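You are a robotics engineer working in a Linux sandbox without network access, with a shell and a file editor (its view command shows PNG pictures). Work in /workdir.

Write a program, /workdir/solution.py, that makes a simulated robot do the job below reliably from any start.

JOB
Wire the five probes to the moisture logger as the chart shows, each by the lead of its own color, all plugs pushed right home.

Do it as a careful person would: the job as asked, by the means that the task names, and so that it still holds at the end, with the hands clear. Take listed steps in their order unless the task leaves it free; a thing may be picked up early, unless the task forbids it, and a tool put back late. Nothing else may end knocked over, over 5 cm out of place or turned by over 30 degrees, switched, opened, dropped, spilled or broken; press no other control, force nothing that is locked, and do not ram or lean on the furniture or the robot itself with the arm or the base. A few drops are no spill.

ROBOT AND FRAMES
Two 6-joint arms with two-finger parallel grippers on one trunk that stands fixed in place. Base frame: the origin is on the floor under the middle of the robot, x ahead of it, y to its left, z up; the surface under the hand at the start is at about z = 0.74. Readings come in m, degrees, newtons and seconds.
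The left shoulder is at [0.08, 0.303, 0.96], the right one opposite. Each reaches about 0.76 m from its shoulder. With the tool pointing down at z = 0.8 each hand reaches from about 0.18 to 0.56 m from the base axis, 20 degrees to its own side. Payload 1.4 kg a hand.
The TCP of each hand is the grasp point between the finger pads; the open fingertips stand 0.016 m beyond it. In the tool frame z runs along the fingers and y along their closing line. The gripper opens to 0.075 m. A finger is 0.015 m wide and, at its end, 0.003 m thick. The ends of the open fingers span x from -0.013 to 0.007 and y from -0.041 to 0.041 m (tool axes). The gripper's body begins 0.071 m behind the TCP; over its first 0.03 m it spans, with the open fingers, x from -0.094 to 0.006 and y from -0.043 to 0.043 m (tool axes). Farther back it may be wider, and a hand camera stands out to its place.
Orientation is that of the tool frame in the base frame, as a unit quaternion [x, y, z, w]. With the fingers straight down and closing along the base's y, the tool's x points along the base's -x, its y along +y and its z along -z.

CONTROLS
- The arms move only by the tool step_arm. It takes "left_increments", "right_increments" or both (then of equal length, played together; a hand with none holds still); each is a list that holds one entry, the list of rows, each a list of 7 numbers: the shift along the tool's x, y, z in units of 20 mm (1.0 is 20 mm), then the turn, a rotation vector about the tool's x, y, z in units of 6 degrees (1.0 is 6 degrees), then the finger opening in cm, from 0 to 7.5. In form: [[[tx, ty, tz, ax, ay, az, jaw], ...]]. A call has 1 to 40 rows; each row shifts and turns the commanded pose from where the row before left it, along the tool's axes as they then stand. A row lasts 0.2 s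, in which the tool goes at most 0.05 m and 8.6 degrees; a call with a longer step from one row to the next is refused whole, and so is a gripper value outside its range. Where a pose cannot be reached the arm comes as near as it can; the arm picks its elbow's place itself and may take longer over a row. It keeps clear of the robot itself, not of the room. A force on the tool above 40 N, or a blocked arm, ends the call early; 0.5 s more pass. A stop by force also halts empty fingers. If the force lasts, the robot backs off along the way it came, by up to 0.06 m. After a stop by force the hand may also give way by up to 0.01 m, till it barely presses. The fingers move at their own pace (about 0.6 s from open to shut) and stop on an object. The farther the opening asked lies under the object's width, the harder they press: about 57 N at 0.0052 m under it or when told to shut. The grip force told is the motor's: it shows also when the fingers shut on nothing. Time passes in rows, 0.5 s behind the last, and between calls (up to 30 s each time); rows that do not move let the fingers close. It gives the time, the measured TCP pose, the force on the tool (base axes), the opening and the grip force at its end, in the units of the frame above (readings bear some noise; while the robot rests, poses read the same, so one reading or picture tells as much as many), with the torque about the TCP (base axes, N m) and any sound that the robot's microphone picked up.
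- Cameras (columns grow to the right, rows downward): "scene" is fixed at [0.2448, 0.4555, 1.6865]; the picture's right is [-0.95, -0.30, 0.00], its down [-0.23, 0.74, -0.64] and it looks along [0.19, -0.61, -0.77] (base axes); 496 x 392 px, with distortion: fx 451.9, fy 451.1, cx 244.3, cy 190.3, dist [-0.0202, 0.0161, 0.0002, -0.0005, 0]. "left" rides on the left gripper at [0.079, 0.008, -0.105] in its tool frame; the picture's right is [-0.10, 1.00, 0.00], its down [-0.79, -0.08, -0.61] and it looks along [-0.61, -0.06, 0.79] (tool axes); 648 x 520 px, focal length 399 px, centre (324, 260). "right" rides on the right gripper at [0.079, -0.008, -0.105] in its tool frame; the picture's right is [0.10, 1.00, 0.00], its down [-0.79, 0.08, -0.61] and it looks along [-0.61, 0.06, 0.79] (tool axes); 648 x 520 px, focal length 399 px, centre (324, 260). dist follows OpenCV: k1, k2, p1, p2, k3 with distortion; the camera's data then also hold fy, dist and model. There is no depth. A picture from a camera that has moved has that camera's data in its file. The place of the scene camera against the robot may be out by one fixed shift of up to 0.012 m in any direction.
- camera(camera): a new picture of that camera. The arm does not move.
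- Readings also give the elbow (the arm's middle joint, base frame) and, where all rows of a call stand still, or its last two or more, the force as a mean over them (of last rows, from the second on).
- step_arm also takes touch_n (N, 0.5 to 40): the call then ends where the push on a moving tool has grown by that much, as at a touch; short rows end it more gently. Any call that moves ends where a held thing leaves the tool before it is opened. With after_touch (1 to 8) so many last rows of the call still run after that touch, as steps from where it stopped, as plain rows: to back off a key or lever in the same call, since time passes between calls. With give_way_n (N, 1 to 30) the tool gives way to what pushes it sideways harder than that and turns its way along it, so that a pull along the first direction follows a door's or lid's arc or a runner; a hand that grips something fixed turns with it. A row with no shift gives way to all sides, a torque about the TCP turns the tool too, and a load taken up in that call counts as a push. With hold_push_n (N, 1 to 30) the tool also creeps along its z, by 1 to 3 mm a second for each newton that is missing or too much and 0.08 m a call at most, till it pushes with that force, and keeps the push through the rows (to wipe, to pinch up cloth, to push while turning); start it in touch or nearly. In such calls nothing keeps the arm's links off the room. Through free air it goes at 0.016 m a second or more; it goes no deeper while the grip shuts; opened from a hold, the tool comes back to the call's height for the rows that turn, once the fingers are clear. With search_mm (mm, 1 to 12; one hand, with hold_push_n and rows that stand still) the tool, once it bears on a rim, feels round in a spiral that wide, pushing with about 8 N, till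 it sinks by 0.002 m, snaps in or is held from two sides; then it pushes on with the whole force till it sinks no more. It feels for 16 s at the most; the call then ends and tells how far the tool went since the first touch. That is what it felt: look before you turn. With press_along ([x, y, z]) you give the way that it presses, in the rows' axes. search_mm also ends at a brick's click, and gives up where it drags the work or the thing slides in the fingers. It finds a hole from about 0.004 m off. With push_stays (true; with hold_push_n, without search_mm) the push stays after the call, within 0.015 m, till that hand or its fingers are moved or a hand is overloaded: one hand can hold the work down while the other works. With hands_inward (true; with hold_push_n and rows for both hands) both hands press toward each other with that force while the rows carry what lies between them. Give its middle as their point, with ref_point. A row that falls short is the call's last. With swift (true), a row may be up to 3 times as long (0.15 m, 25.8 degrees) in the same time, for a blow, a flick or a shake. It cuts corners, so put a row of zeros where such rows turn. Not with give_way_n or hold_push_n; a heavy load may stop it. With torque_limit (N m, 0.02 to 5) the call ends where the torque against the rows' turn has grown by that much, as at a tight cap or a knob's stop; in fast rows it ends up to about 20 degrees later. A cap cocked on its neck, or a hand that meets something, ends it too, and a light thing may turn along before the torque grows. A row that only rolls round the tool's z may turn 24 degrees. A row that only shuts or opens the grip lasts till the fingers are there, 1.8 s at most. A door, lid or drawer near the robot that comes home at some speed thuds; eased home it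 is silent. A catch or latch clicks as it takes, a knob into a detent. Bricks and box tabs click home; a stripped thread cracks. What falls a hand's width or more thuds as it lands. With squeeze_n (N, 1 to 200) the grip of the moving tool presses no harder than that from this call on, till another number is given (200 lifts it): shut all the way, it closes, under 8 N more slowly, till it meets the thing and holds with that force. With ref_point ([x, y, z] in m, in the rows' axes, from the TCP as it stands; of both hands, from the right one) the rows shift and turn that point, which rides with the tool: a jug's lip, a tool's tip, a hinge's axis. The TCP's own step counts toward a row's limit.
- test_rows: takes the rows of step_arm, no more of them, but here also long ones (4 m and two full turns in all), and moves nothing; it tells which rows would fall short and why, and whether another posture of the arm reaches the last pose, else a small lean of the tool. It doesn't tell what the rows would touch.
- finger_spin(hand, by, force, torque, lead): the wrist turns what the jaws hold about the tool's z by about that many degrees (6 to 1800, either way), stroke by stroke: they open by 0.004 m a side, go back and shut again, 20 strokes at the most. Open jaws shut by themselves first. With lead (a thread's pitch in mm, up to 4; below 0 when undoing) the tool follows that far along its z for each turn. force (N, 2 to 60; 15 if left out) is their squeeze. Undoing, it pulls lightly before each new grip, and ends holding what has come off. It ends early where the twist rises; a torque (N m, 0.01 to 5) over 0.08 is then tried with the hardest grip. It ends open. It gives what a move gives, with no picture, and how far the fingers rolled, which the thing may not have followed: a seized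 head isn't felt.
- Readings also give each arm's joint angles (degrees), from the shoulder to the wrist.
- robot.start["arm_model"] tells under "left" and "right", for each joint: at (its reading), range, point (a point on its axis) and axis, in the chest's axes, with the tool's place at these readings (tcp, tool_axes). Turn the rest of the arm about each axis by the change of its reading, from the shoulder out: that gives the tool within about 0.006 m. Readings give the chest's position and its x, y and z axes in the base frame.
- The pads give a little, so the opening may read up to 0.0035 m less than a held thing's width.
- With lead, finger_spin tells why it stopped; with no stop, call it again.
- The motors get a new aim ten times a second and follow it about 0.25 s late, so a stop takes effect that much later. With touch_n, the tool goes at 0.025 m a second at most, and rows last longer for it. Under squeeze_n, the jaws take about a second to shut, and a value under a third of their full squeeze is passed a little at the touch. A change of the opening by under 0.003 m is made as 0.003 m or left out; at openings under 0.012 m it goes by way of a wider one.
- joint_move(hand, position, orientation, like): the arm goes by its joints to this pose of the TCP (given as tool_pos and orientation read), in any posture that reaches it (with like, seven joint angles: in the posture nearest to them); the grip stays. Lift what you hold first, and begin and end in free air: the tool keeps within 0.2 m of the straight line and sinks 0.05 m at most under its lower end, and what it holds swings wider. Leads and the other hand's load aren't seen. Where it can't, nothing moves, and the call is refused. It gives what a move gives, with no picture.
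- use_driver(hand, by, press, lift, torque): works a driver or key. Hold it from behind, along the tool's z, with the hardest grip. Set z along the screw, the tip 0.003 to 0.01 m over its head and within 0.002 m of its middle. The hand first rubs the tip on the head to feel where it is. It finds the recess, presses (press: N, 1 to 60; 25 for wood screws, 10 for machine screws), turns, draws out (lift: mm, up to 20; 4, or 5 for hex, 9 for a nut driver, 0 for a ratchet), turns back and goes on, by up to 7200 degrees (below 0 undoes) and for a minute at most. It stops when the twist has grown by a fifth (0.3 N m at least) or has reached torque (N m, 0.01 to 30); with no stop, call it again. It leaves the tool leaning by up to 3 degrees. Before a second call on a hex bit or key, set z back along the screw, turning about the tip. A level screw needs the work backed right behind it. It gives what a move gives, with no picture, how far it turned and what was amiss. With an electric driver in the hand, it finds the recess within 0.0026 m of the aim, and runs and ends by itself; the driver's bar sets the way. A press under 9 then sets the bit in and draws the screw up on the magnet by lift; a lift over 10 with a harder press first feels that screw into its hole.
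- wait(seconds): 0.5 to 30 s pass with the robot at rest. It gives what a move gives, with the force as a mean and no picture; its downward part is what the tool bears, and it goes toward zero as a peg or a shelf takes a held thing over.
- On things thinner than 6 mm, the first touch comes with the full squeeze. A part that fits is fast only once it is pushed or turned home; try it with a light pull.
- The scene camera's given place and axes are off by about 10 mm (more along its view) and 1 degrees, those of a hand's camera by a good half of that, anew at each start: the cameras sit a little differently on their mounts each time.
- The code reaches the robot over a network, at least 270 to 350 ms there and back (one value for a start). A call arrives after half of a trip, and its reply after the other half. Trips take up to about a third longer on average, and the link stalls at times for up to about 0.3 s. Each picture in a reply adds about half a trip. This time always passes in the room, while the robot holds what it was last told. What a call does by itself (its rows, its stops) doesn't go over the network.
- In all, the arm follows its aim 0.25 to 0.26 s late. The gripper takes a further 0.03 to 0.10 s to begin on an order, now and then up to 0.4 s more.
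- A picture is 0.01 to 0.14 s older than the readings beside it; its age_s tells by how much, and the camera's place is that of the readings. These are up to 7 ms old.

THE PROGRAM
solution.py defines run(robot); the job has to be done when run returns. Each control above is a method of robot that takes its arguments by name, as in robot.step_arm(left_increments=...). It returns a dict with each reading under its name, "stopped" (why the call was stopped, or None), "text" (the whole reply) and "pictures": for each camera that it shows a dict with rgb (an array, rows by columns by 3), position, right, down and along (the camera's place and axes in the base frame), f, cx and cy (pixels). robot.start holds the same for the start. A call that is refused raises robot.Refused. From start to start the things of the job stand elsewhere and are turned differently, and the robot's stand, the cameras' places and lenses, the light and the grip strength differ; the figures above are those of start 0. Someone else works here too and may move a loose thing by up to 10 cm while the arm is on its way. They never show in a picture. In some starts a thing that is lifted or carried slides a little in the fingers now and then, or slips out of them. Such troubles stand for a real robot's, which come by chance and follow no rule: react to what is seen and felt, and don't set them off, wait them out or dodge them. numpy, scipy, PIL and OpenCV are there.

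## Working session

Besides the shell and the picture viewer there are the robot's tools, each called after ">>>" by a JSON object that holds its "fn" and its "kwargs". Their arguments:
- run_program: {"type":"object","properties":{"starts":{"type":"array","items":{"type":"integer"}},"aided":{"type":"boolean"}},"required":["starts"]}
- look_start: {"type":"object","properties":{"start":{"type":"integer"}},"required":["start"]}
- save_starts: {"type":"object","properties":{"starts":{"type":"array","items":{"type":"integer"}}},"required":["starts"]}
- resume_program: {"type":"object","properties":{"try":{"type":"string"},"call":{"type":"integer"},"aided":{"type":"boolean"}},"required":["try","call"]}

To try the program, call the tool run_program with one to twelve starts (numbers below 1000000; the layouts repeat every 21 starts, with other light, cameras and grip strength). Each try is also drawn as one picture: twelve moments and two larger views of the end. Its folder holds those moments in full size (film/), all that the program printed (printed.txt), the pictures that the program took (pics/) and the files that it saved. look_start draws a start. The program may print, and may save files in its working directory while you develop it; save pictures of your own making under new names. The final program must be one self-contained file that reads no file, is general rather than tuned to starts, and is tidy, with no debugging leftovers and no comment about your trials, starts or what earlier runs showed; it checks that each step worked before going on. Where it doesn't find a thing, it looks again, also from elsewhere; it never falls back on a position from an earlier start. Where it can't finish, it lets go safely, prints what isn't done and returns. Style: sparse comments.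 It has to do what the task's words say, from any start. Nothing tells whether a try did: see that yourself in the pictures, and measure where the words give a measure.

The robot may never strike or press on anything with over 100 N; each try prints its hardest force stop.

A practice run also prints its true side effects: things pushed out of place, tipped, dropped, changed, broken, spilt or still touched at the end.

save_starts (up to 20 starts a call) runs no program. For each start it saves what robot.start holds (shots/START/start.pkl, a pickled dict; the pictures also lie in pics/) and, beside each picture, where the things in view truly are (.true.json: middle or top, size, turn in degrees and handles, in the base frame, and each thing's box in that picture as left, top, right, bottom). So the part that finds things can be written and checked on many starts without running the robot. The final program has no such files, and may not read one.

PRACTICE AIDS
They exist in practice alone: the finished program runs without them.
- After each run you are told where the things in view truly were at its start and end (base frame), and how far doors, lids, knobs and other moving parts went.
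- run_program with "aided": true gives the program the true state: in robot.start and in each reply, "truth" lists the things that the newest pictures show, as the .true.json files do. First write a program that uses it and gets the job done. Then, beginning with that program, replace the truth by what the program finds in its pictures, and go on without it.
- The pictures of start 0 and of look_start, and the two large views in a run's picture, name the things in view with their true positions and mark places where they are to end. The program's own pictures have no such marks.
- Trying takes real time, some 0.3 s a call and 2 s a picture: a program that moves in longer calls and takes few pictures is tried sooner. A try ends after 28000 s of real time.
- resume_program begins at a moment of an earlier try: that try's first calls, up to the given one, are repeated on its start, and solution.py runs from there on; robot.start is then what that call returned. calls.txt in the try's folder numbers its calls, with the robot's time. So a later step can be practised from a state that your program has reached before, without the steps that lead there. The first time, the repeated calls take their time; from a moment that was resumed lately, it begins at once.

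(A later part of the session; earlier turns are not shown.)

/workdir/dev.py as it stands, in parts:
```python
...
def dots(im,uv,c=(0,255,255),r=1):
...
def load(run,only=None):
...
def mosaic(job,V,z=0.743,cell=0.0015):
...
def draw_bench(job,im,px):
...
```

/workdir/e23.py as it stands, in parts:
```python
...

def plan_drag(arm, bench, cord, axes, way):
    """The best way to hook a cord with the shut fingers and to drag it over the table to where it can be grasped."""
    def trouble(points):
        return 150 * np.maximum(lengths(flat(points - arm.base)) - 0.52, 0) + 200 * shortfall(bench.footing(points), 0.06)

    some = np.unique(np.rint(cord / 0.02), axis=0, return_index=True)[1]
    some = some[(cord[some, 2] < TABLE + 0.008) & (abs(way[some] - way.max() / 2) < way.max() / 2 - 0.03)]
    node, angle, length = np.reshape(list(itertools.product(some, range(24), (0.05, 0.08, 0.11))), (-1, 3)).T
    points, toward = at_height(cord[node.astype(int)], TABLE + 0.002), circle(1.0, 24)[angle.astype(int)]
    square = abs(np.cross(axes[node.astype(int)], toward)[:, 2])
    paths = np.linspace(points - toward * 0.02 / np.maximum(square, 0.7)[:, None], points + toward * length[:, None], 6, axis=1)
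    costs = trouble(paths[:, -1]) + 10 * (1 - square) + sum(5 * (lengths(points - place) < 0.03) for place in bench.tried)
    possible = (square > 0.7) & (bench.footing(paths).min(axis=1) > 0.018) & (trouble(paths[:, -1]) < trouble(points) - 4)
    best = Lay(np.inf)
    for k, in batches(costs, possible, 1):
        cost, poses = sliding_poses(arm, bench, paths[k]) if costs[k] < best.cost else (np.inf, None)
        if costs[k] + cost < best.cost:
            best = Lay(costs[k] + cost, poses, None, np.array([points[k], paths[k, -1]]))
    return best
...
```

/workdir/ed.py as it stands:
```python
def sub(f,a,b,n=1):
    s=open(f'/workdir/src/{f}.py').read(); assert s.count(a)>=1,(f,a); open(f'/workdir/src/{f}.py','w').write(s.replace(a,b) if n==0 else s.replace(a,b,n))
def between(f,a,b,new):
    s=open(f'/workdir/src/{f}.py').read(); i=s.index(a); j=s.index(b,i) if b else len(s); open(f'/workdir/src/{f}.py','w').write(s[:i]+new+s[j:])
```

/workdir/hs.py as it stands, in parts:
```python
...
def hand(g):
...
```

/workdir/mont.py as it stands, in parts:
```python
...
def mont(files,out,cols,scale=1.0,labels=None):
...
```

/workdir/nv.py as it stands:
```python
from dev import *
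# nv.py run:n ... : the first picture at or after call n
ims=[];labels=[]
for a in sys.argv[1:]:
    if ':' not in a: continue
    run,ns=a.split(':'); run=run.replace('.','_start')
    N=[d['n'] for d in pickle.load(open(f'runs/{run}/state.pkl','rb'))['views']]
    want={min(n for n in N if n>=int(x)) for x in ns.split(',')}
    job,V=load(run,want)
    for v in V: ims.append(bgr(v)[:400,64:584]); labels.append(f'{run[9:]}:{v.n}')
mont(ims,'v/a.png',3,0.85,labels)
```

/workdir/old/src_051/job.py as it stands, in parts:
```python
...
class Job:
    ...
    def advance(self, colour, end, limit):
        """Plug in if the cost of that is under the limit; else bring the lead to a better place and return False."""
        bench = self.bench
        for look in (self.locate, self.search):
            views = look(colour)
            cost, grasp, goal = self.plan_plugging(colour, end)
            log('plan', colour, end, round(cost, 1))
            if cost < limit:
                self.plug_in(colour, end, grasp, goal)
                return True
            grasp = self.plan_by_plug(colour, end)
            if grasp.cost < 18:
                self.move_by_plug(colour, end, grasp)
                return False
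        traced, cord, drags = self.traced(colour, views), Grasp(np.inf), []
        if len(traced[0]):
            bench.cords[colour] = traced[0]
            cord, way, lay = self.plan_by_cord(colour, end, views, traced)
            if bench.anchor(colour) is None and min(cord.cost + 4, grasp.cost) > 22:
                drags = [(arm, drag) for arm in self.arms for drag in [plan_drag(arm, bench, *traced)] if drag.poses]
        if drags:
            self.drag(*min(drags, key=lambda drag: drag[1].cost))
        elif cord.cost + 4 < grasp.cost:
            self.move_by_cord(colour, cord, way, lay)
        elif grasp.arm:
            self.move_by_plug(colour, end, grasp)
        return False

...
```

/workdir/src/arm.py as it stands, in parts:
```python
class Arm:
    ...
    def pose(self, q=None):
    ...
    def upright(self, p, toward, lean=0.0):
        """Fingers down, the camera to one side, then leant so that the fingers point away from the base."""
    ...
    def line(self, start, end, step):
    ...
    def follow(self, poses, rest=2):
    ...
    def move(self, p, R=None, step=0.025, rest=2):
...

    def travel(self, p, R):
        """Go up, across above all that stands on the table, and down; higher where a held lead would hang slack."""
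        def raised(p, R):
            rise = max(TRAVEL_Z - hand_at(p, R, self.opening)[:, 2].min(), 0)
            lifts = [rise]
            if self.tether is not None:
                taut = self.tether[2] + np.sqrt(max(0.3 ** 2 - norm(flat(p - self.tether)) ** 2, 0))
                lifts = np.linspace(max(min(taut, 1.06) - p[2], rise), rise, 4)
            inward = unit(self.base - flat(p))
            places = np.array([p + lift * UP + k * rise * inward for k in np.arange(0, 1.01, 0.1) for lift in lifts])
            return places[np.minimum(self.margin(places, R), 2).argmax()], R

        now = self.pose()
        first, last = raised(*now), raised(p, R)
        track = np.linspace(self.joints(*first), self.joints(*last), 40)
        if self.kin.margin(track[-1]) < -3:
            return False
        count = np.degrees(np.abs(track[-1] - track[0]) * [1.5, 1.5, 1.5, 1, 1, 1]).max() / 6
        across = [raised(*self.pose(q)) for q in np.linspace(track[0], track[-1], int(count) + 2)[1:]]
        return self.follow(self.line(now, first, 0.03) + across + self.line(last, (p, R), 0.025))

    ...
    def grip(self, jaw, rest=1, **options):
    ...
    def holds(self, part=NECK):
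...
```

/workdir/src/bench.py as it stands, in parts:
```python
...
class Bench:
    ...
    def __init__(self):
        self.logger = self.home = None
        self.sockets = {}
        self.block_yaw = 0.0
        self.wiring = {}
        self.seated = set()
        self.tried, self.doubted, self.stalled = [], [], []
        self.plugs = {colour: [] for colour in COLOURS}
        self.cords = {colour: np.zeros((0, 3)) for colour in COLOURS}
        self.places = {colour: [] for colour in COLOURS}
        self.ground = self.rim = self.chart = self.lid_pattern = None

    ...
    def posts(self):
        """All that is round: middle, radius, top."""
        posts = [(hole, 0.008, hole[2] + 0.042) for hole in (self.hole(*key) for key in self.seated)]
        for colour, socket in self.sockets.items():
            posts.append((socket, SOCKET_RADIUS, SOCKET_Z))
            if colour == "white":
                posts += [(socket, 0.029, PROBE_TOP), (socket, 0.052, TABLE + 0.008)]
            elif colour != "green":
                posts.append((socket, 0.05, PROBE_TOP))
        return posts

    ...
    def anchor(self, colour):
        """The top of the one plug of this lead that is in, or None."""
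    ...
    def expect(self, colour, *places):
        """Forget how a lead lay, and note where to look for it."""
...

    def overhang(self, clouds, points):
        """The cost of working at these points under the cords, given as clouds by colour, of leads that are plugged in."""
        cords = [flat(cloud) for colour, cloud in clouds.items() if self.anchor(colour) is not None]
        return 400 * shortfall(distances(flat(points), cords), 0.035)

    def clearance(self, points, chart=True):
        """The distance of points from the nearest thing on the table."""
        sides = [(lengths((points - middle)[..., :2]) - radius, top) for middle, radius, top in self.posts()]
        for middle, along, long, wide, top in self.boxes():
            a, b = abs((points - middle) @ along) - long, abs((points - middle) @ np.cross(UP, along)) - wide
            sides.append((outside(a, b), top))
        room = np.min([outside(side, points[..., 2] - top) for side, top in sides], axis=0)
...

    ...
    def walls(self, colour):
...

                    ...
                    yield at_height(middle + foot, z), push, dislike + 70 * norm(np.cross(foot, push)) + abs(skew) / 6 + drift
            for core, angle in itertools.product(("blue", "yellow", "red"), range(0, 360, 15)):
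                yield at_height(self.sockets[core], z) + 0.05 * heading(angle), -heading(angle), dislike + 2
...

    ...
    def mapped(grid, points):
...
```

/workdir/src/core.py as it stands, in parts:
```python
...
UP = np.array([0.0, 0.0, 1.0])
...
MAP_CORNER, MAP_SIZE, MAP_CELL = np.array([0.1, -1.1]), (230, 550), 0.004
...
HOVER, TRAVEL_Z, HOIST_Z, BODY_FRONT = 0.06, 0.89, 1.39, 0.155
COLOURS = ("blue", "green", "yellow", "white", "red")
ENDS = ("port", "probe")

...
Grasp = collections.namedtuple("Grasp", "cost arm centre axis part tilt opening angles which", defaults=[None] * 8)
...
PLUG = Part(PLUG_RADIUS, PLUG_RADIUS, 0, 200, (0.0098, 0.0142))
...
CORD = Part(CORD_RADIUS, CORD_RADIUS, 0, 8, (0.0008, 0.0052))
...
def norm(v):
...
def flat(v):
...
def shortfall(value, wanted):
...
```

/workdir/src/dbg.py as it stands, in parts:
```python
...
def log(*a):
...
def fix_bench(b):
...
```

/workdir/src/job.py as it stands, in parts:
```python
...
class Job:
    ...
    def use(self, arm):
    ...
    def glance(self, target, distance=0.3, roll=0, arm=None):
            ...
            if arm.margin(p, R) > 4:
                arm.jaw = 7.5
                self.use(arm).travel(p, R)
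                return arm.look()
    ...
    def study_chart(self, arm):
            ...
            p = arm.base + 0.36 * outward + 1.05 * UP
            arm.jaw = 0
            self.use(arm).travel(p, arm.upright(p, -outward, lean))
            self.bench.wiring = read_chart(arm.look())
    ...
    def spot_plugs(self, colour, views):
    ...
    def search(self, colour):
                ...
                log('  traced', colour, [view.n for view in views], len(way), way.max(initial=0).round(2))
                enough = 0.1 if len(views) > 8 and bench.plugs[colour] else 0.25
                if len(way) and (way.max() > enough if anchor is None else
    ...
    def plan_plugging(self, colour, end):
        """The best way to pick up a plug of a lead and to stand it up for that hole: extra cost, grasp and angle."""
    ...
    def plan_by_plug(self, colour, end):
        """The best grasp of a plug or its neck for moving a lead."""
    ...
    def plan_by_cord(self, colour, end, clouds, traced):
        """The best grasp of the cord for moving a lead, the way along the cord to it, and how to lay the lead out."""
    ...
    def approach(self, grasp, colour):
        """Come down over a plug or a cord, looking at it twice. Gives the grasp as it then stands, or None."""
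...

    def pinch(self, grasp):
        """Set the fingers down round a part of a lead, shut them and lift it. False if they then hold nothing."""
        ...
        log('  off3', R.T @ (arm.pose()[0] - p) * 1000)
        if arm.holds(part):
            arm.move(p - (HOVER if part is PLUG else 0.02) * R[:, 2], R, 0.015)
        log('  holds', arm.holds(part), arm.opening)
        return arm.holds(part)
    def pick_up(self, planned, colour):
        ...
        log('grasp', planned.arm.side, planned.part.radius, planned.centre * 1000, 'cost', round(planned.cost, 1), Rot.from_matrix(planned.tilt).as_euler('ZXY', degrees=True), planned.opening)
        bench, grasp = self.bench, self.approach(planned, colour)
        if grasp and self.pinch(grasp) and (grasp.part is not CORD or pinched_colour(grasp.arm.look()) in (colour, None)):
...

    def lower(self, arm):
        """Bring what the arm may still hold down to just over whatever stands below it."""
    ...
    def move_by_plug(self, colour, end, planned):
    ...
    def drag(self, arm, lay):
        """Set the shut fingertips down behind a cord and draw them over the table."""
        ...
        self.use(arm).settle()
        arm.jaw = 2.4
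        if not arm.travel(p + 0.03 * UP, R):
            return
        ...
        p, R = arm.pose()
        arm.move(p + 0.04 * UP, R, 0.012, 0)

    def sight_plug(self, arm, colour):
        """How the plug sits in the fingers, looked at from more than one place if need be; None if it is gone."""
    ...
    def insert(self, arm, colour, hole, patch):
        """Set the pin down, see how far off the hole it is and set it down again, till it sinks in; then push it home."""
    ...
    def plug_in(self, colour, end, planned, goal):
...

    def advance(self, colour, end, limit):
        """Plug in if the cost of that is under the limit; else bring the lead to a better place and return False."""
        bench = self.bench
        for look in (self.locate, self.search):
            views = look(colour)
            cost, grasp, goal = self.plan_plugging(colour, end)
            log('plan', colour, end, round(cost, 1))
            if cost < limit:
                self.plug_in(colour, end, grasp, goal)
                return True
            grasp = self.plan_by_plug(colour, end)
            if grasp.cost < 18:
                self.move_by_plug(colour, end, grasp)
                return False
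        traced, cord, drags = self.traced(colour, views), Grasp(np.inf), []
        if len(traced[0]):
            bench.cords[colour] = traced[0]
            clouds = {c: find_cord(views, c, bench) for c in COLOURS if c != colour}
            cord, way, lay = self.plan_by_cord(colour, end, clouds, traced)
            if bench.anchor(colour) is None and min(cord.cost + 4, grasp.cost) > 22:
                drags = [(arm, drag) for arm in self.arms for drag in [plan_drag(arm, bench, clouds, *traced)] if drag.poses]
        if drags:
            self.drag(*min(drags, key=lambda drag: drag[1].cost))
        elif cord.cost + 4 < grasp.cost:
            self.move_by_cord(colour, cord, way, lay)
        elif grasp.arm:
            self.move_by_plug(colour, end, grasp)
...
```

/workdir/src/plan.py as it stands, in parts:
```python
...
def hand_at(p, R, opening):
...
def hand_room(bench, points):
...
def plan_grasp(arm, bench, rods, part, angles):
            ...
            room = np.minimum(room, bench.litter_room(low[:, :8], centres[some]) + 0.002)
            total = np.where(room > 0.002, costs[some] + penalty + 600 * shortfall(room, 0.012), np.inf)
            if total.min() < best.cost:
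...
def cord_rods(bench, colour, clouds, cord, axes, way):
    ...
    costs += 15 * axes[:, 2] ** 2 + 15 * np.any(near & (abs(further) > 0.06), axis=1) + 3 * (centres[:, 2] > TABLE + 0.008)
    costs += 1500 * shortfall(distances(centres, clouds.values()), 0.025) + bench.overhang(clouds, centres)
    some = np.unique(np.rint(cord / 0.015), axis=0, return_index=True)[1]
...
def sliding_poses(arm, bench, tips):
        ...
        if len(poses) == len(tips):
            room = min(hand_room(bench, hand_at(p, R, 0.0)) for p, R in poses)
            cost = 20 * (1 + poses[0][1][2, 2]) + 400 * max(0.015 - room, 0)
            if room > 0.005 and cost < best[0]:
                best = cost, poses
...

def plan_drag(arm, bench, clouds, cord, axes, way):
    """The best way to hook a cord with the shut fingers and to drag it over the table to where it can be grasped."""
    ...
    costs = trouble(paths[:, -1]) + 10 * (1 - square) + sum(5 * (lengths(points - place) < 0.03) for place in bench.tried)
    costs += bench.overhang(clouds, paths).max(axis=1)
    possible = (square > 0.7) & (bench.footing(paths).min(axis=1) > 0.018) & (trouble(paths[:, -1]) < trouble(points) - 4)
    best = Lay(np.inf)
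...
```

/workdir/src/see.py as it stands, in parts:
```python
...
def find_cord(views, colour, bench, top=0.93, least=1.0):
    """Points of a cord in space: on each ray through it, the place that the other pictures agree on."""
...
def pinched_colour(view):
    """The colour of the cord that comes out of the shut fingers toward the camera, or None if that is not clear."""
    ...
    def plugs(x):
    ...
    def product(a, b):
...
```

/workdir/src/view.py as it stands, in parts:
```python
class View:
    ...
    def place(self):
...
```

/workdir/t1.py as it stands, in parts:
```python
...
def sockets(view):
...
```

View /workdir/v/a.png

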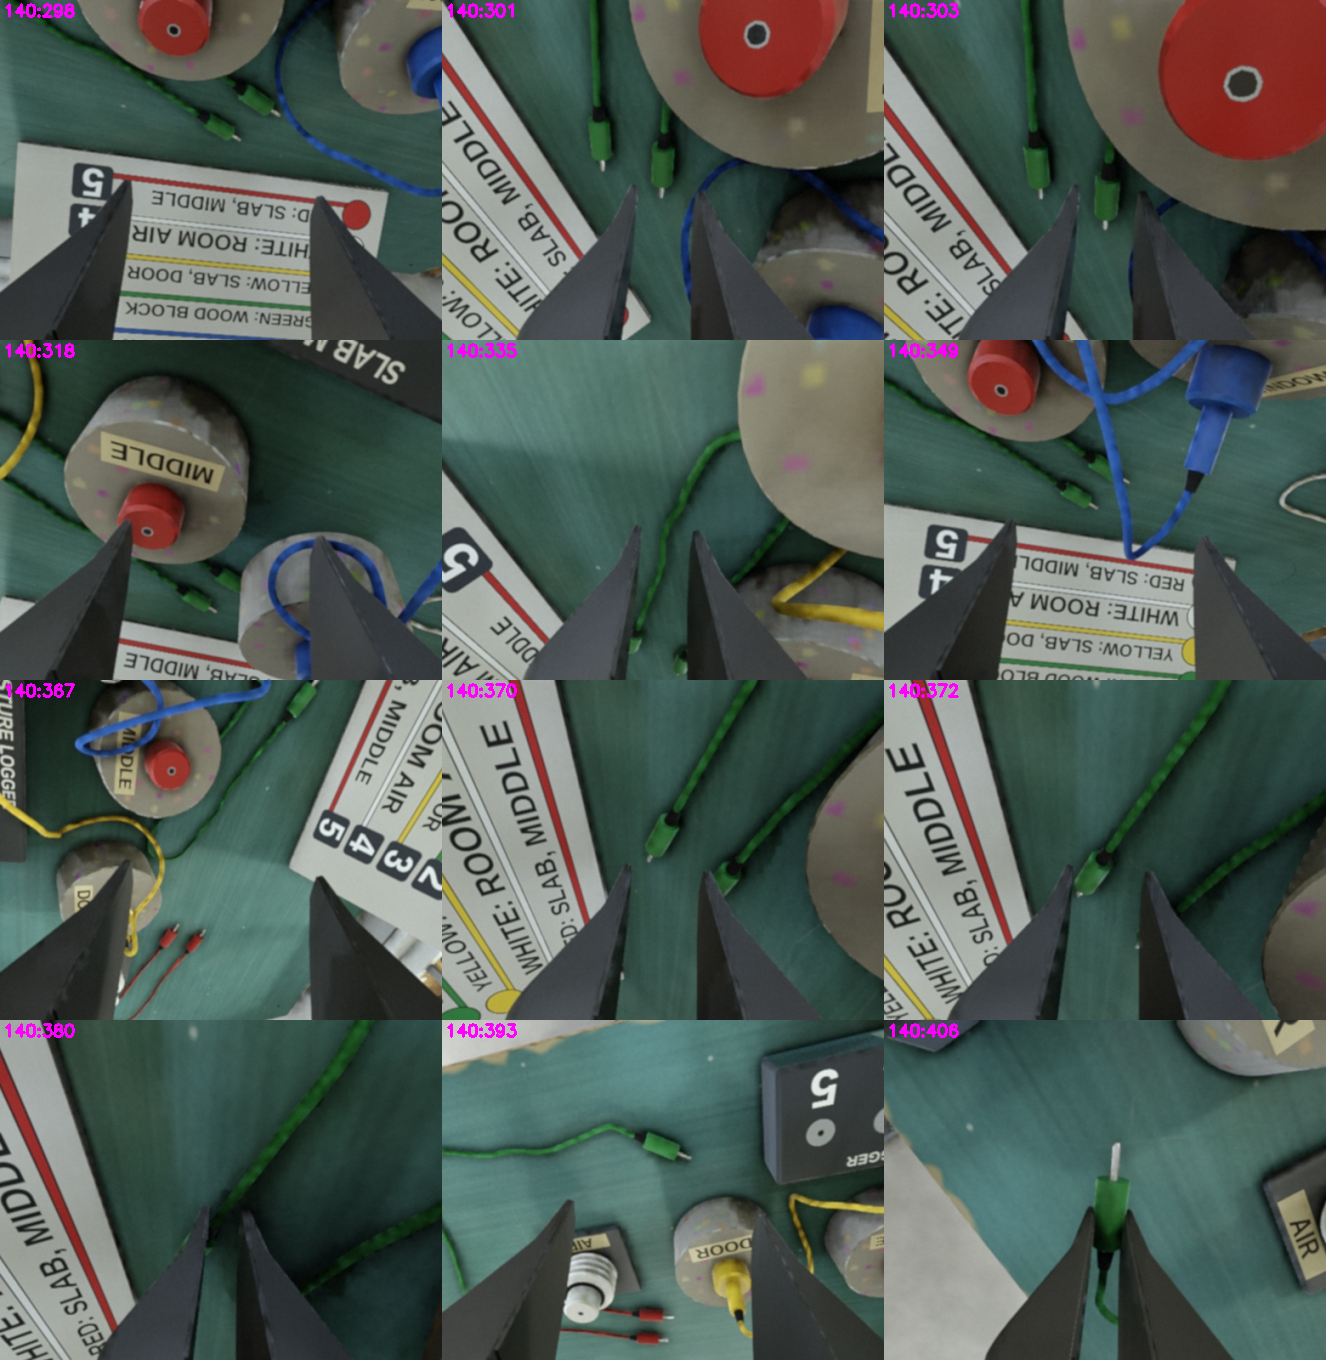

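```bash
cd /workdir && awk '/CHECKPOINT 273/,/CHECKPOINT 347/' runs/052_start140/log.txt | cut -c1-170 | grep -v ' lid ' | head -90; python3 nv.py 052.140:277,279,281,284,286,311,320,322,324
```

```text
CHECKPOINT 273
#274 right t 602.2 p [ 568.5 -156.9  896.3] lag [-0.  -1.8  1.3 -1.3  0.9  0.8] F [11.3  2.7  2.4] open 74.6 0.0 elbow 49.3 49.5 
#275 pic right p [ 568.5 -156.9  896.3]
located green [ 670.7 -132.2  746.5][31.8 94.8] [ 714.9 -150.6  746.5][40.  91.7] 1 views TRUE 
plan green port inf
#276 right t 605.6 p [ 529.1 -176.7  951.9] lag [-0.5 -1.2  1.   0.3  0.5 -0.6] F [8.6 2.9 2.9] open 74.6 0.1 elbow 63.9 64.1 
#277 pic right p [ 529.1 -176.7  951.9]
#278 right t 610.5 p [ 584.6 -213.4  973.7] lag [-0.3  1.1 -1.   0.7 -0.5 -0.8] F [-12.7  -2.3  -4.4] open 74.6 0.2 elbow 54.6 54.5 
#279 pic right p [ 584.6 -213.4  973.7]
#280 right t 618.1 p [ 544.2 -106.7  964.3] lag [ 0.3 -1.9  1.4 -1.1  0.7  0.7] F [8.8 1.4 2.1] open 74.6 0.0 elbow 60.8 60.9 
#281 pic right p [ 545.6 -110.2  964.3]
  traced green [277, 279, 281] 93 0.31
located green [ 713.8 -150.6  746.5][37.4 92.8] [ 669.8 -132.9  746.5][36.6 93. ] 3 views TRUE 
plan green port inf
  by cord right [ 656.7 -299.2  742. ] 35.44 31.25 0.29
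grasp right 0.002 [ 656.7 -299.2  742. ] cost 35.4 [-144.  -15.    0.] 0.03445892078504897
#283 right t 627.7 p [ 639.4 -293.   818.7] lag [ 0.3  1.2 -0.5 -1.3  0.4  0.5] F [-12.8   0.4   0.8] open 34.6 0.1 elbow 43.3 43.4 
#284 pic right p [ 639.4 -293.   818.7]
  seen 284 (array([1. , 0.2, 0. ]), array([ 19.7, -98. ]))
#285 right t 629.8 p [ 652.6 -297.8  789.1] lag [-0.4  1.8 -0.8 -0.5 -0.6 -0.6] F [-9.5  1.8  1.7] open 34.7 0.3 elbow 39.1 39.1 
#286 pic right p [ 652.5 -293.6  789.1]
  seen 286 (array([0.5, 0.1, 0. ]), array([ 19.7, -98. ]))
#287 right t 631.6 p [ 656.2 -295.6  784.5] lag [-0.4  2.8 -1.8  0.9 -0.7 -0.3] F [-5.   1.5  3.8] open 34.7 0.2 elbow 35.2 35.6 
#288 right t 633.2 p [ 658.8 -295.9  780.9] lag [-0.5  2.3  0.2 -0.2 -0.7  0.5] F [-1.1  1.1  4.8] open 34.6 0.2 elbow 32.0 32.4 
#289 right t 635.4 p [ 666.1 -295.7  768.6] lag [-0.5  2.1 -0.5  0.1 -0.6 -0.6] F [2.  0.9 2.3] open 34.6 0.0 elbow 31.1 31.1 
#290 right t 636.8 p [ 667.5 -295.4  767.2] lag [-0.1  2.4  0.5  0.1 -0.1 -0.1] F [1.5 0.2 4.3] open 34.6 0.1 elbow 30.5 30.4 
  off [ 7.1 11.2 -7.3]
#291 right t 638.0 p [ 666.8 -295.3  764.6] lag [-0.1  1.8  1.2 -0.4 -0.1 -0.1] F [4.1 1.5 4.2] open 30.2 17.7 elbow 30.5 29.7 
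#292 right t 639.4 p [ 667.  -295.3  762.4] lag [-0.   2.1 -0.1  0.2 -0.  -0. ] F [ 4.1 -0.5  3. ] open 30.2 18.3 elbow 28.9 29.6 
#293 pic right p [ 667.  -295.3  762.4]
  off2 [ 6.9  9.5 -2.7] 293
#294 right t 640.9 p [ 667.1 -295.3  762.3] lag [-0.   2.   0.   0.1 -0.  -0. ] F [ 2.6 -1.   2.9] open 30.1 17.5 elbow 29.0 29.5 
#295 right t 642.0 p [ 667.6 -295.   760. ] lag [-0.1  1.4  0.8  0.  -0.  -0.1] F [2.1 0.4 3.9] open 30.4 10.9 elbow 28.9 28.8 
  off3 [ 7.5  9.2 -0.3]
  holds False 0.0304
#296 right t 643.0 p [ 667.6 -294.9  760. ] lag [-0.1  1.4  0.8  0.  -0.  -0.1] F [1.4 0.1 3.7] open 30.2 11.5 elbow 28.9 28.8 
CHECKPOINT 296
#297 right t 649.9 p [ 583.5 -180.5  894.6] lag [ 0.3 -1.5  0.4 -0.6 -0.8 -0.9] F [11.7  2.   2.3] open 75.0 0.1 elbow 61.0 61.1 
#298 pic right p [ 584.3 -184.3  894.6]
located green [ 668.8 -134.1  746.5][41.8 90.8] [ 712.1 -152.4  746.5][45.9 88.8] 1 views TRUE 
plan green port inf
  by plug right [ 668.8 -134.1  746.5] 15.5 38.2
grasp right 0.003 [ 668.8 -134.1  746.5] cost 15.5 [180.  28. -12.] 0.024
#300 right t 656.2 p [ 621.3 -160.   813.4] lag [-0.4  1.6  0.5 -0.7  0.9 -0.7] F [1.7 1.3 2.8] open 24.0 0.1 elbow 57.4 57.5 
#301 pic right p [ 620.3 -156.   813.4]
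  seen 301 (array([-1.3, -1. ,  0. ]), array([42. , 90.7]))
#302 right t 658.3 p [ 638.2 -157.7  786.7] lag [-0.3  1.6 -0.4 -0.4 -0.5 -0.7] F [-8.7 -2.7  2.6] open 24.0 0.0 elbow 48.3 48.2 
#303 pic right p [ 638.2 -157.7  786.7]
  seen 303 (array([2.3, 0.1, 0. ]), array([41.1, 91.2]))
#304 right t 660.0 p [ 652.9 -158.4  781.1] lag [-0.3  0.8  1.1 -0.4 -0.7 -0.8] F [-7.4 -2.2  1.5] open 24.0 0.0 elbow 39.8 39.6 
#305 right t 661.6 p [ 648.5 -160.   773.9] lag [-0.1  1.7 -0.1  0.  -0.1 -0.6] F [-1.1 -0.2  3.1] open 24.0 0.0 elbow 42.2 42.1 
#306 right t 663.6 p [ 659.2 -157.9  770.4] lag [-0.4  1.5  0.8 -0.9 -0.7 -0.3] F [-1.2  1.8  3.1] open 24.0 0.0 elbow 33.1 33.2 
#307 right t 665.0 p [ 658.7 -157.5  768. ] lag [-0.1  1.8  0.5 -0.3 -0.3 -0.3] F [0.7 0.1 3.1] open 24.0 0.0 elbow 32.1 32.5 
#308 right t 666.4 p [ 656.6 -157.8  762.5] lag [-0.   2.6 -1.4  0.7  0.1  0. ] F [-1.5 -0.5  2.4] open 24.0 0.1 elbow 33.7 33.8 
#309 right t 667.8 p [ 655.  -158.   756.5] lag [-0.1  2.3 -0.1  0.1 -0.  -0. ] F [-3.3 -1.   4.3] open 23.8 0.1 elbow 33.7 33.7 
  off [-1.2  2.7  3.1]
#310 right t 669.0 p [ 654.8 -158.2  754.3] lag [-0.1  1.7  0.7 -0.4 -0.1  0.1] F [-1.1  0.2  3.8] open 13.0 0.0 elbow 32.7 32.8 
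#311 right t 670.4 p [ 655.  -158.   753.8] lag [-0.   1.9  0.3 -0.3 -0.  -0.1] F [-0.5  0.5  3.6] open 13.0 0.0 elbow 32.1 32.3 
#312 pic right p [ 655.  -158.   753.8]
  off2 [-0.7  4.   5.4] 312
#313 right t 672.0 p [ 655.6 -157.6  752.9] lag [-0.1  1.3  1.4 -0.7 -0.  -0.1] F [ 0.5 -0.2  2.4] open 0.0 32.7 elbow 31.5 31.2 
#314 right t 673.2 p [ 655.7 -157.6  752.8] lag [-0.   1.2  1.6 -0.8 -0.  -0.1] F [-0.3  0.2  3.8] open 0.0 32.6 elbow 31.6 31.1 
  off3 [-1.2  4.   6.6]
  holds False 0.0
#315 right t 674.4 p [ 660.4 -159.4  756.2] lag [-0.   1.6  0.8  0.9 -1.1  0.2] F [-1.5 -0.3  5.1] open 23.8 0.0 elbow 31.9 31.9 
#316 right t 675.5 p [ 663.7 -158.1  763.1] lag [ 0.  -2.  -0.1  1.3 -0.7  0.1] F [10.9  2.8 -2.9] open 24.0 0.0 elbow 31.0 30.5 
CHECKPOINT 316
#317 right t 680.1 p [ 538.3 -183.2  846.1] lag [-0.3 -6.1 -0.8 -5.9 -4.   1.6] F [17.   4.6 -8.4] open 75.0 0.0 elbow 51.7 51.8 
#318 pic right p [ 538.3 -183.2  846.1]
located green [ 677.4 -131.4  746.5][29.7 95.5] [ 717.5 -148.   746.5][55.4 83.3] 1 views TRUE 
plan green port inf
  by plug right [ 677.4 -131.4  746.5] 32.9 55.6
#319 right t 684.5 p [ 500.6 -195.   903.2] lag [-0.4 -4.9 -2.2 -5.3 -4.   0.9] F [ 7.3  2.3 -7.9] open 75.0 0.1 elbow 63.9 64.1 
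#320 pic right p [ 500.6 -195.   903.2]
#321 right t 690.8 p [ 591.4 -215.2  952.6] lag [-0.3 -1.1 -1.2 -0.6 -1.  -0.4] F [-1.2  1.2 -2.7] open 75.0 0.1 elbow 50.9 50.7 
#322 pic right p [ 591.4 -215.2  952.6]
#323 right t 698.5 p [ 549.6 -106.2  964.8] lag [ 0.3 -1.1  0.3 -0.5  0.6  0.6] F [11.4  2.3  3.4] open 75.0 0.1 elbow 58.5 58.7 
#324 pic right p [ 551.  -109.7  964.8]
  traced green [320, 322, 324] 35 0.14
#325 right t 705.4 p [ 538.1 -243.2  945.9] lag [-0.2 -1.5  0.9 -1.  -0.8 -0.8] F [10.6  1.6  3.2] open 75.0 0.1 elbow 63.6 63.8 
#326 pic right p [ 537.7 -239.8  945.9]
#327 right t 710.2 p [ 592.7 -282.1  971.7] lag [-0.4  1.1 -0.9  0.5 -0.8 -0.9] F [-13.4   0.5  -4.7] open 75.0 0.0 elbow 53.9 53.9 
#328 pic right p [ 592.7 -282.1  971.7]
#329 right t 717.9 p [ 566.2 -170.   963. ] lag [ 0.2 -1.8  1.5 -1.4  0.5  0.8] F [10.8  0.5  3.6] open 75.0 0.1 elbow 60.2 60.3 
#330 pic right p [ 567.1 -173.6  963. ]
  SOCKET MOVED 330 red [ 579.  -222.4  810. ]
  traced green [320, 322, 324, 326, 328, 330] 196 0.37
located green [ 668.8 -136.5  746.5][32.4 94.6] [ 712.4 -156.   746.5][43.8 89.9] 6 views TRUE 
plan green port inf
  by plug right [ 668.8 -136.5  746.5] 37.3 59.9
```

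View /workdir/v/a.png

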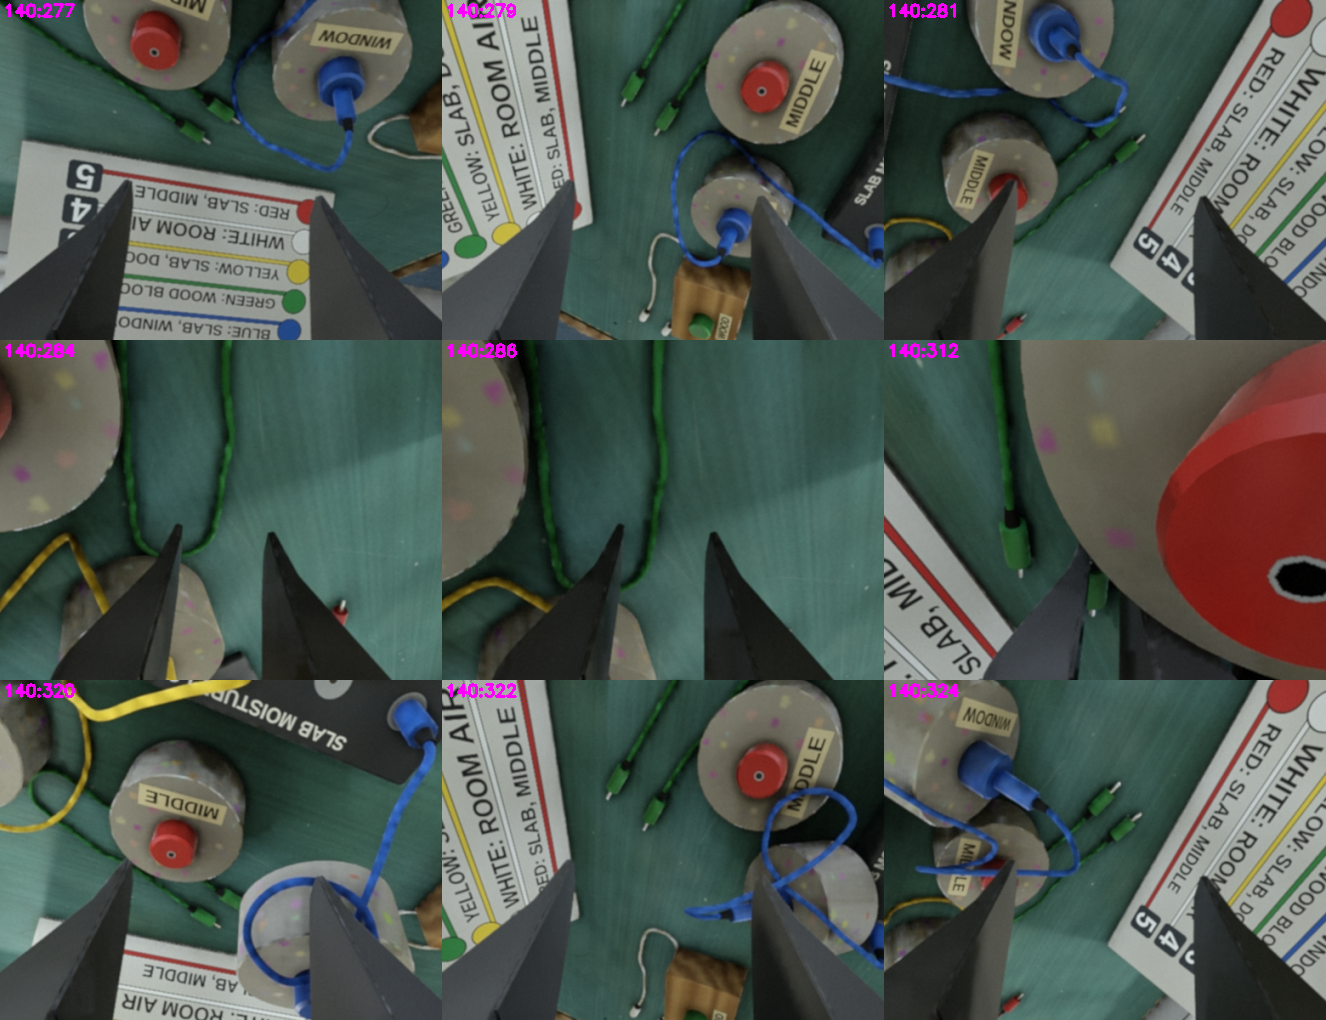

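```bash
cd /workdir && cp -r src old/src_052 && cat > /tmp/e.py <<'EOF'
import sys; sys.path.insert(0,'/workdir')
from ed import *
between('bench','    def overhang(self','    def clearance(self','''    def map_arches(self, clouds):
        """Note how high the cords of the leads that are plugged in, given as clouds by colour, reach over each place."""
        points = np.vstack([np.zeros((0, 3))] + [cloud for colour, cloud in clouds.items() if self.anchor(colour) is not None])
        heights = np.zeros(MAP_SIZE, np.float32)
        np.maximum.at(heights, tuple(np.int32(np.clip((points[:, :2] - MAP_CORNER) / MAP_CELL, 0, np.subtract(MAP_SIZE, 1))).T), points[:, 2])
        self.arches = cv2.dilate(heights, cv2.getStructuringElement(cv2.MORPH_ELLIPSE, (7, 7)))

    def snagging(self, hand):
        """The cost of having each set of points of the hand below those cords."""
        under = self.mapped(self.arches, hand) > hand[..., 2]
        return 12 * np.tanh(under.sum(axis=-1) / 3) + 0.5 * under.sum(axis=-1)

''')
sub('bench','''        self.ground = self.rim''','''        self.arches = np.zeros(MAP_SIZE, np.float32)
        self.ground = self.rim''')
sub('plan',' + bench.overhang(clouds, centres)','')
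sub('plan','''    costs += bench.overhang(clouds, paths).max(axis=1)
''','')
sub('plan','def plan_drag(arm, bench, clouds, cord','def plan_drag(arm, bench, cord')
sub('job','plan_drag(arm, bench, clouds, *traced)','plan_drag(arm, bench, *traced)')
sub('plan','costs[some] + penalty + 600 * shortfall(room, 0.012), np.inf)','costs[some] + penalty + 600 * shortfall(room, 0.012) + bench.snagging(low), np.inf)')
between('plan','''            room = min(hand_room(bench, hand_at(p, R, 0.0)) for p, R in poses)''','''            if room > 0.005 and cost''','''            hands = np.array([hand_at(p, R, 0.0) for p, R in poses])
            room = hand_room(bench, hands).min()
            cost = 20 * (1 + poses[0][1][2, 2]) + 400 * max(0.015 - room, 0) + bench.snagging(hands).max()
''')
between('job','    def advance(self','        if drags:','''    def advance(self, colour, end, limit):
        """Plug in if the cost of that is under the limit; else bring the lead to a better place and return False."""
        bench, clouds = self.bench, {}
        for look in (self.locate, self.search):
            views = look(colour)
            if look == self.search:
                clouds = {c: find_cord(views, c, bench) for c in COLOURS if c != colour}
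            elif any(bench.near_arch(centre) for centre, _ in bench.plugs[colour]):
                continue
            bench.map_arches(clouds)
            cost, grasp, goal = self.plan_plugging(colour, end)
            log('plan', colour, end, round(cost, 1))
            if cost < limit:
                self.plug_in(colour, end, grasp, goal)
                return True
            grasp = self.plan_by_plug(colour, end)
            if grasp.cost < 18:
                self.move_by_plug(colour, end, grasp)
                return False
        traced, cord, drags = self.traced(colour, views), Grasp(np.inf), []
        if len(traced[0]):
            bench.cords[colour] = traced[0]
            cord, way, lay = self.plan_by_cord(colour, end, clouds, traced)
            if bench.anchor(colour) is None and min(cord.cost + 4, grasp.cost) > 22:
                drags = [(arm, drag) for arm in self.arms for drag in [plan_drag(arm, bench, *traced)] if drag.poses]
''')
sub('bench','    def map_arches(','''    def near_arch(self, point):
        """Whether the slack of a lead that is plugged into a core may hang over this point."""
        return point[0] > self.logger[0] + 0.1 and any(
            norm(flat(point - self.sockets[core])) < 0.18 for core in CORES if (core, "probe") in self.seated)

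    def map_arches(''')
sub('bench','itertools.product(("blue", "yellow", "red"), range(0, 360, 15))','itertools.product(CORES, range(0, 360, 15))')
sub('bench','''            elif colour != "green":
''','''            elif colour in CORES:
''')
sub('core','ENDS = ("port", "probe")','CORES = ("blue", "yellow", "red")\nENDS = ("port", "probe")')
sub('job','''enough = 0.1 if len(views) > 8 and bench.plugs[colour] else 0.25''','''enough = 0.36 if len(views) < 9 else 0.1 if bench.plugs[colour] else 0.25''')
# retreat
sub('job','''        if arm.holds(part):
            arm.move(p - (HOVER if part is PLUG else 0.02) * R[:, 2], R, 0.015)
''','''        if arm.holds(part):
            arm.move(p - lift * R[:, 2], R, 0.015)
''')
sub('job','def pinch(self, grasp):','def pinch(self, grasp, lift):')
between('job','        bench, grasp = self.bench, self.approach(planned, colour)','    def lower','''        bench, arm, grasp = self.bench, planned.arm, self.approach(planned, colour)
        if grasp is None:
            return None
        lift = HOVER if grasp.part is PLUG or bench.anchor(colour) is None else 0.02
        if self.pinch(grasp, lift) and (grasp.part is not CORD or pinched_colour(arm.look()) in (colour, None)):
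            bench.expect(colour, *bench.places[colour])
            arm.tether = bench.anchor(colour)
            return grasp
        bench.tried.append(planned.centre - planned.part.setback * planned.axis)
        self.let_go(arm, -1.4 * arm.pose()[1][:, 2])
        return None

    def let_go(self, arm, away=UP):
        arm.held = arm.tether = None
        arm.grip(2.4)
        p, R = arm.pose()
        arm.move(p + 0.05 * away, R, 0.012, 0)

''')
sub('job','''        arm.move(p + 0.04 * UP, R, 0.012, 0)

    def sight_plug''','''        arm.move(p - 0.06 * R[:, 2], R, 0.012, 0)

    def sight_plug''')
sub('arm','''    def travel(self, p, R):
        """Go up, across above all that stands on the table, and down; higher where a held lead would hang slack."""''','''    def travel(self, p, R, jaw=None):
        """Go up, set the fingers, go across above all that stands on the table, and down.

        The way lies higher where a held lead would hang slack.
        """''')
sub('arm','''        return self.follow(self.line(now, first, 0.03) + across + self.line(last, (p, R), 0.025))''','''        up = self.line(now, first, 0.03)
        if jaw not in (None, self.jaw):
            if len(up) > 1 and not self.follow(up, 0):
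                return False
            self.jaw, up = jaw, []
        return self.follow(up + across + self.line(last, (p, R), 0.025))''')
sub('job','''                arm.jaw = 7.5
                self.use(arm).travel(p, R)''','''                self.use(arm).travel(p, R, 7.5)''')
sub('job','''            arm.jaw = 0
            self.use(arm).travel(p, arm.upright(p, -outward, lean))''','''            self.use(arm).travel(p, arm.upright(p, -outward, lean), 0)''')
sub('job','''        arm.jaw = 2.4
        if not arm.travel(p + 0.03 * UP, R):''','''        if not arm.travel(p + 0.03 * UP, R, 2.4):''')
EOF
python3 /tmp/e.py; grep -n "arm.jaw" src/job.py; cat > t68.py <<'EOF'
from dev import *
import dev
def test(run,ck,lo,hi,colour='green'):
    job,V=load(run,set(range(lo,hi+1))); b=job.bench
    b.__dict__.update(pickle.load(open(f'runs/{run}/ck{ck}.pkl','rb'))['bench']); b.tried=[]; fix_bench(b)
    dev.log=lambda *a:print(*a) if a[0].strip()[:2] in('by','op') else None
    job.spot_plugs(colour,V); t=time.time()
    clouds={c: find_cord(V,c,b) for c in COLOURS if c!=colour}; b.map_arches(clouds); print('==',run,ck,round(time.time()-t,1))
    job.plan_plugging(colour,'port'); job.plan_by_plug(colour,'port'); tr=job.traced(colour,V); print('way',tr[2].max())
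    g,_,_=job.plan_by_cord(colour,'port',clouds,tr); print(Rot.from_matrix(g.tilt).as_euler('ZXY',degrees=True))
    d=plan_drag(job.arms[1],b,*tr); print('drag',d.cost,d.poses and d.line*1000)
    im,px=mosaic(job,V); draw_bench(job,im,px); dots(im,px(tr[0]),(0,0,255),1)
    I=np.argwhere(b.arches>0); dots(im,px(I*MAP_CELL+MAP_CORNER),(255,255,255),0.5); dots(im,px(g.centre),(0,255,255),3)
    return cv2.resize(im[:330,280:680],None,fx=1.5,fy=1.5)
mont([test('052_start140',273,277,281),test('052_start140',347,351,367),test('051_start119',644,648,658)],'v/a.png',3,1)
EOF
python3 t68.py
```

```text
253:            arm.jaw = 100 * grasp.opening
== 052_start140 273 0.8
way 0.30563121633560403
  by cord right [ 656.7 -299.2  742. ] 35.44 31.25 0.29
[-144.  -15.    0.]
drag inf None
== 052_start140 347 9.8
  by plug right [ 668.3 -136.9  746.5] 53.4 76.1
  by plug right [ 715.2 -146.   746.5] 32.7 55.4
way 0.3633981453551534
  by cord right [ 599.6 -312.5  742. ] 43.63 31.25 0.06
[ -0.  15. -12.]
drag inf None
== 051_start119 644 8.2
way 0.4139197652940848
  by cord right [ 638.3 -324.3  742. ] 31.86 31.81 0.14
[180.   8. -24.]
drag 42.648948113784655 [[ 656.9 -289.7  742. ]
 [ 546.9 -289.7  742. ]]
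```

View /workdir/v/a.png

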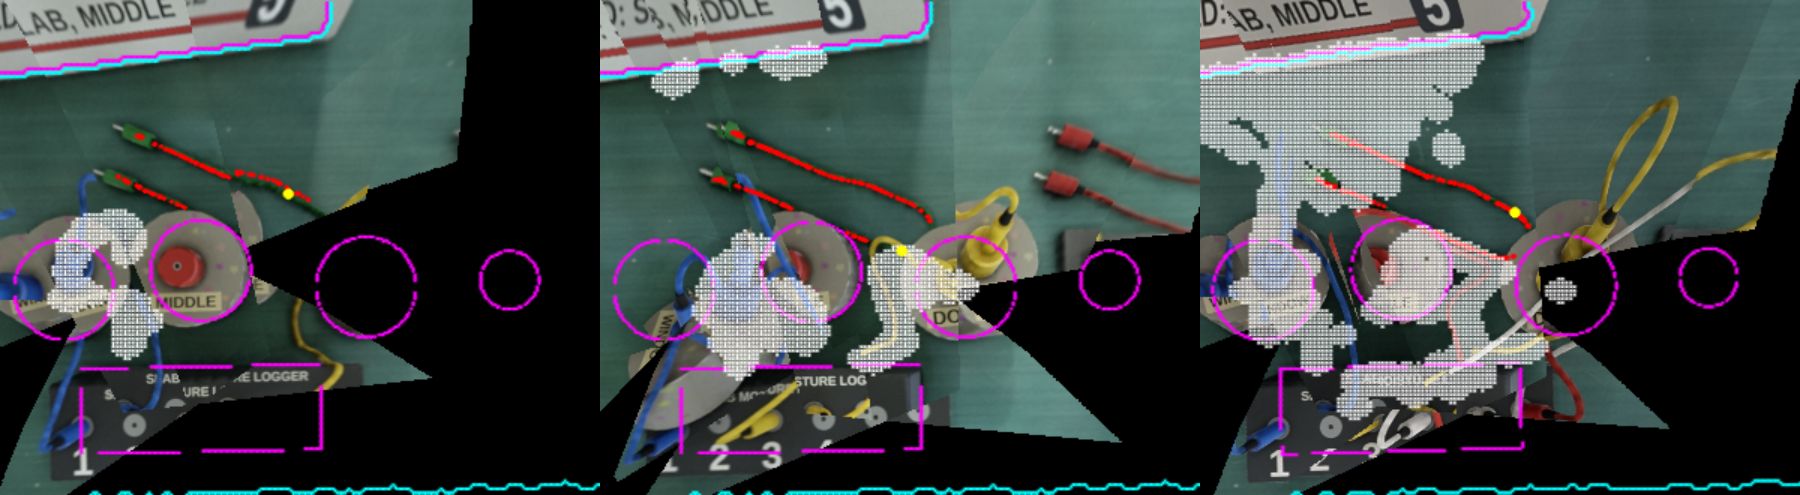

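```bash
cd /workdir; ls; wc -l src/*.py; cat param; cat build.sh
```

```text
build.sh
c3.py
dev.py
dg.py
e1.py
e2.py
e23.py
e24.py
e3.py
e4.py
e5.py
e6.py
e7.py
e8.py
ecommon.py
ed.py
hs.py
kin.py
lg.py
m1.py
mock.py
mont.py
mv.py
nv.py
obs.pkl
old
p1.py
param
pics
ps.py
pv.py
runs
sh.py
shots
solution.py
src
start0
sv.py
t1.py
t10.py
t11.py
t12.py
t13.py
t14.py
t15.py
t16.py
t17.py
t18.py
t19.py
t2.out
t2.py
t20.py
t21.py
t22.py
t23.py
t24.py
t25.py
t26.py
t27.py
t28.py
t29.py
t3.py
t30.py
t31.py
t32.py
t33.py
t34.py
t35.py
t36.py
t37.py
t38.py
t39.py
t4.py
t40.py
t41.py
t42.py
t43.py
t44.py
t44b.py
t45.py
t46.py
t47.py
t48.py
t49.py
t5.py
t50.py
t51.py
t52.py
t53.py
t54.py
t55.py
t56.py
t57.py
t58.py
t59.py
t6.py
t60.py
t61.py
t62.py
t63.py
t64.py
t65.py
t66.py
t67.py
t68.py
t7.py
t8.py
t9.py
tr.py
v
   194 src/arm.py
   282 src/bench.py
   167 src/core.py
    78 src/dbg.py
    36 src/e20.py
    41 src/e21.py
    15 src/e25.py
    26 src/e27.py
    13 src/e28.py
    16 src/e30.py
    28 src/e31.py
   695 src/job.py
    89 src/motion0.py
   398 src/plan.py
   351 src/see.py
   129 src/view.py
  2558 total
{'limit':1150}
#!/bin/bash
cd /workdir; cat src/core.py src/dbg.py src/view.py src/arm.py src/see.py src/bench.py src/plan.py src/job.py $@ | sed "s|^PARAM={}#PARAM|PARAM=$(cat param)|" > solution.py; python3 -c "import ast;ast.parse(open('solution.py').read())"
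```

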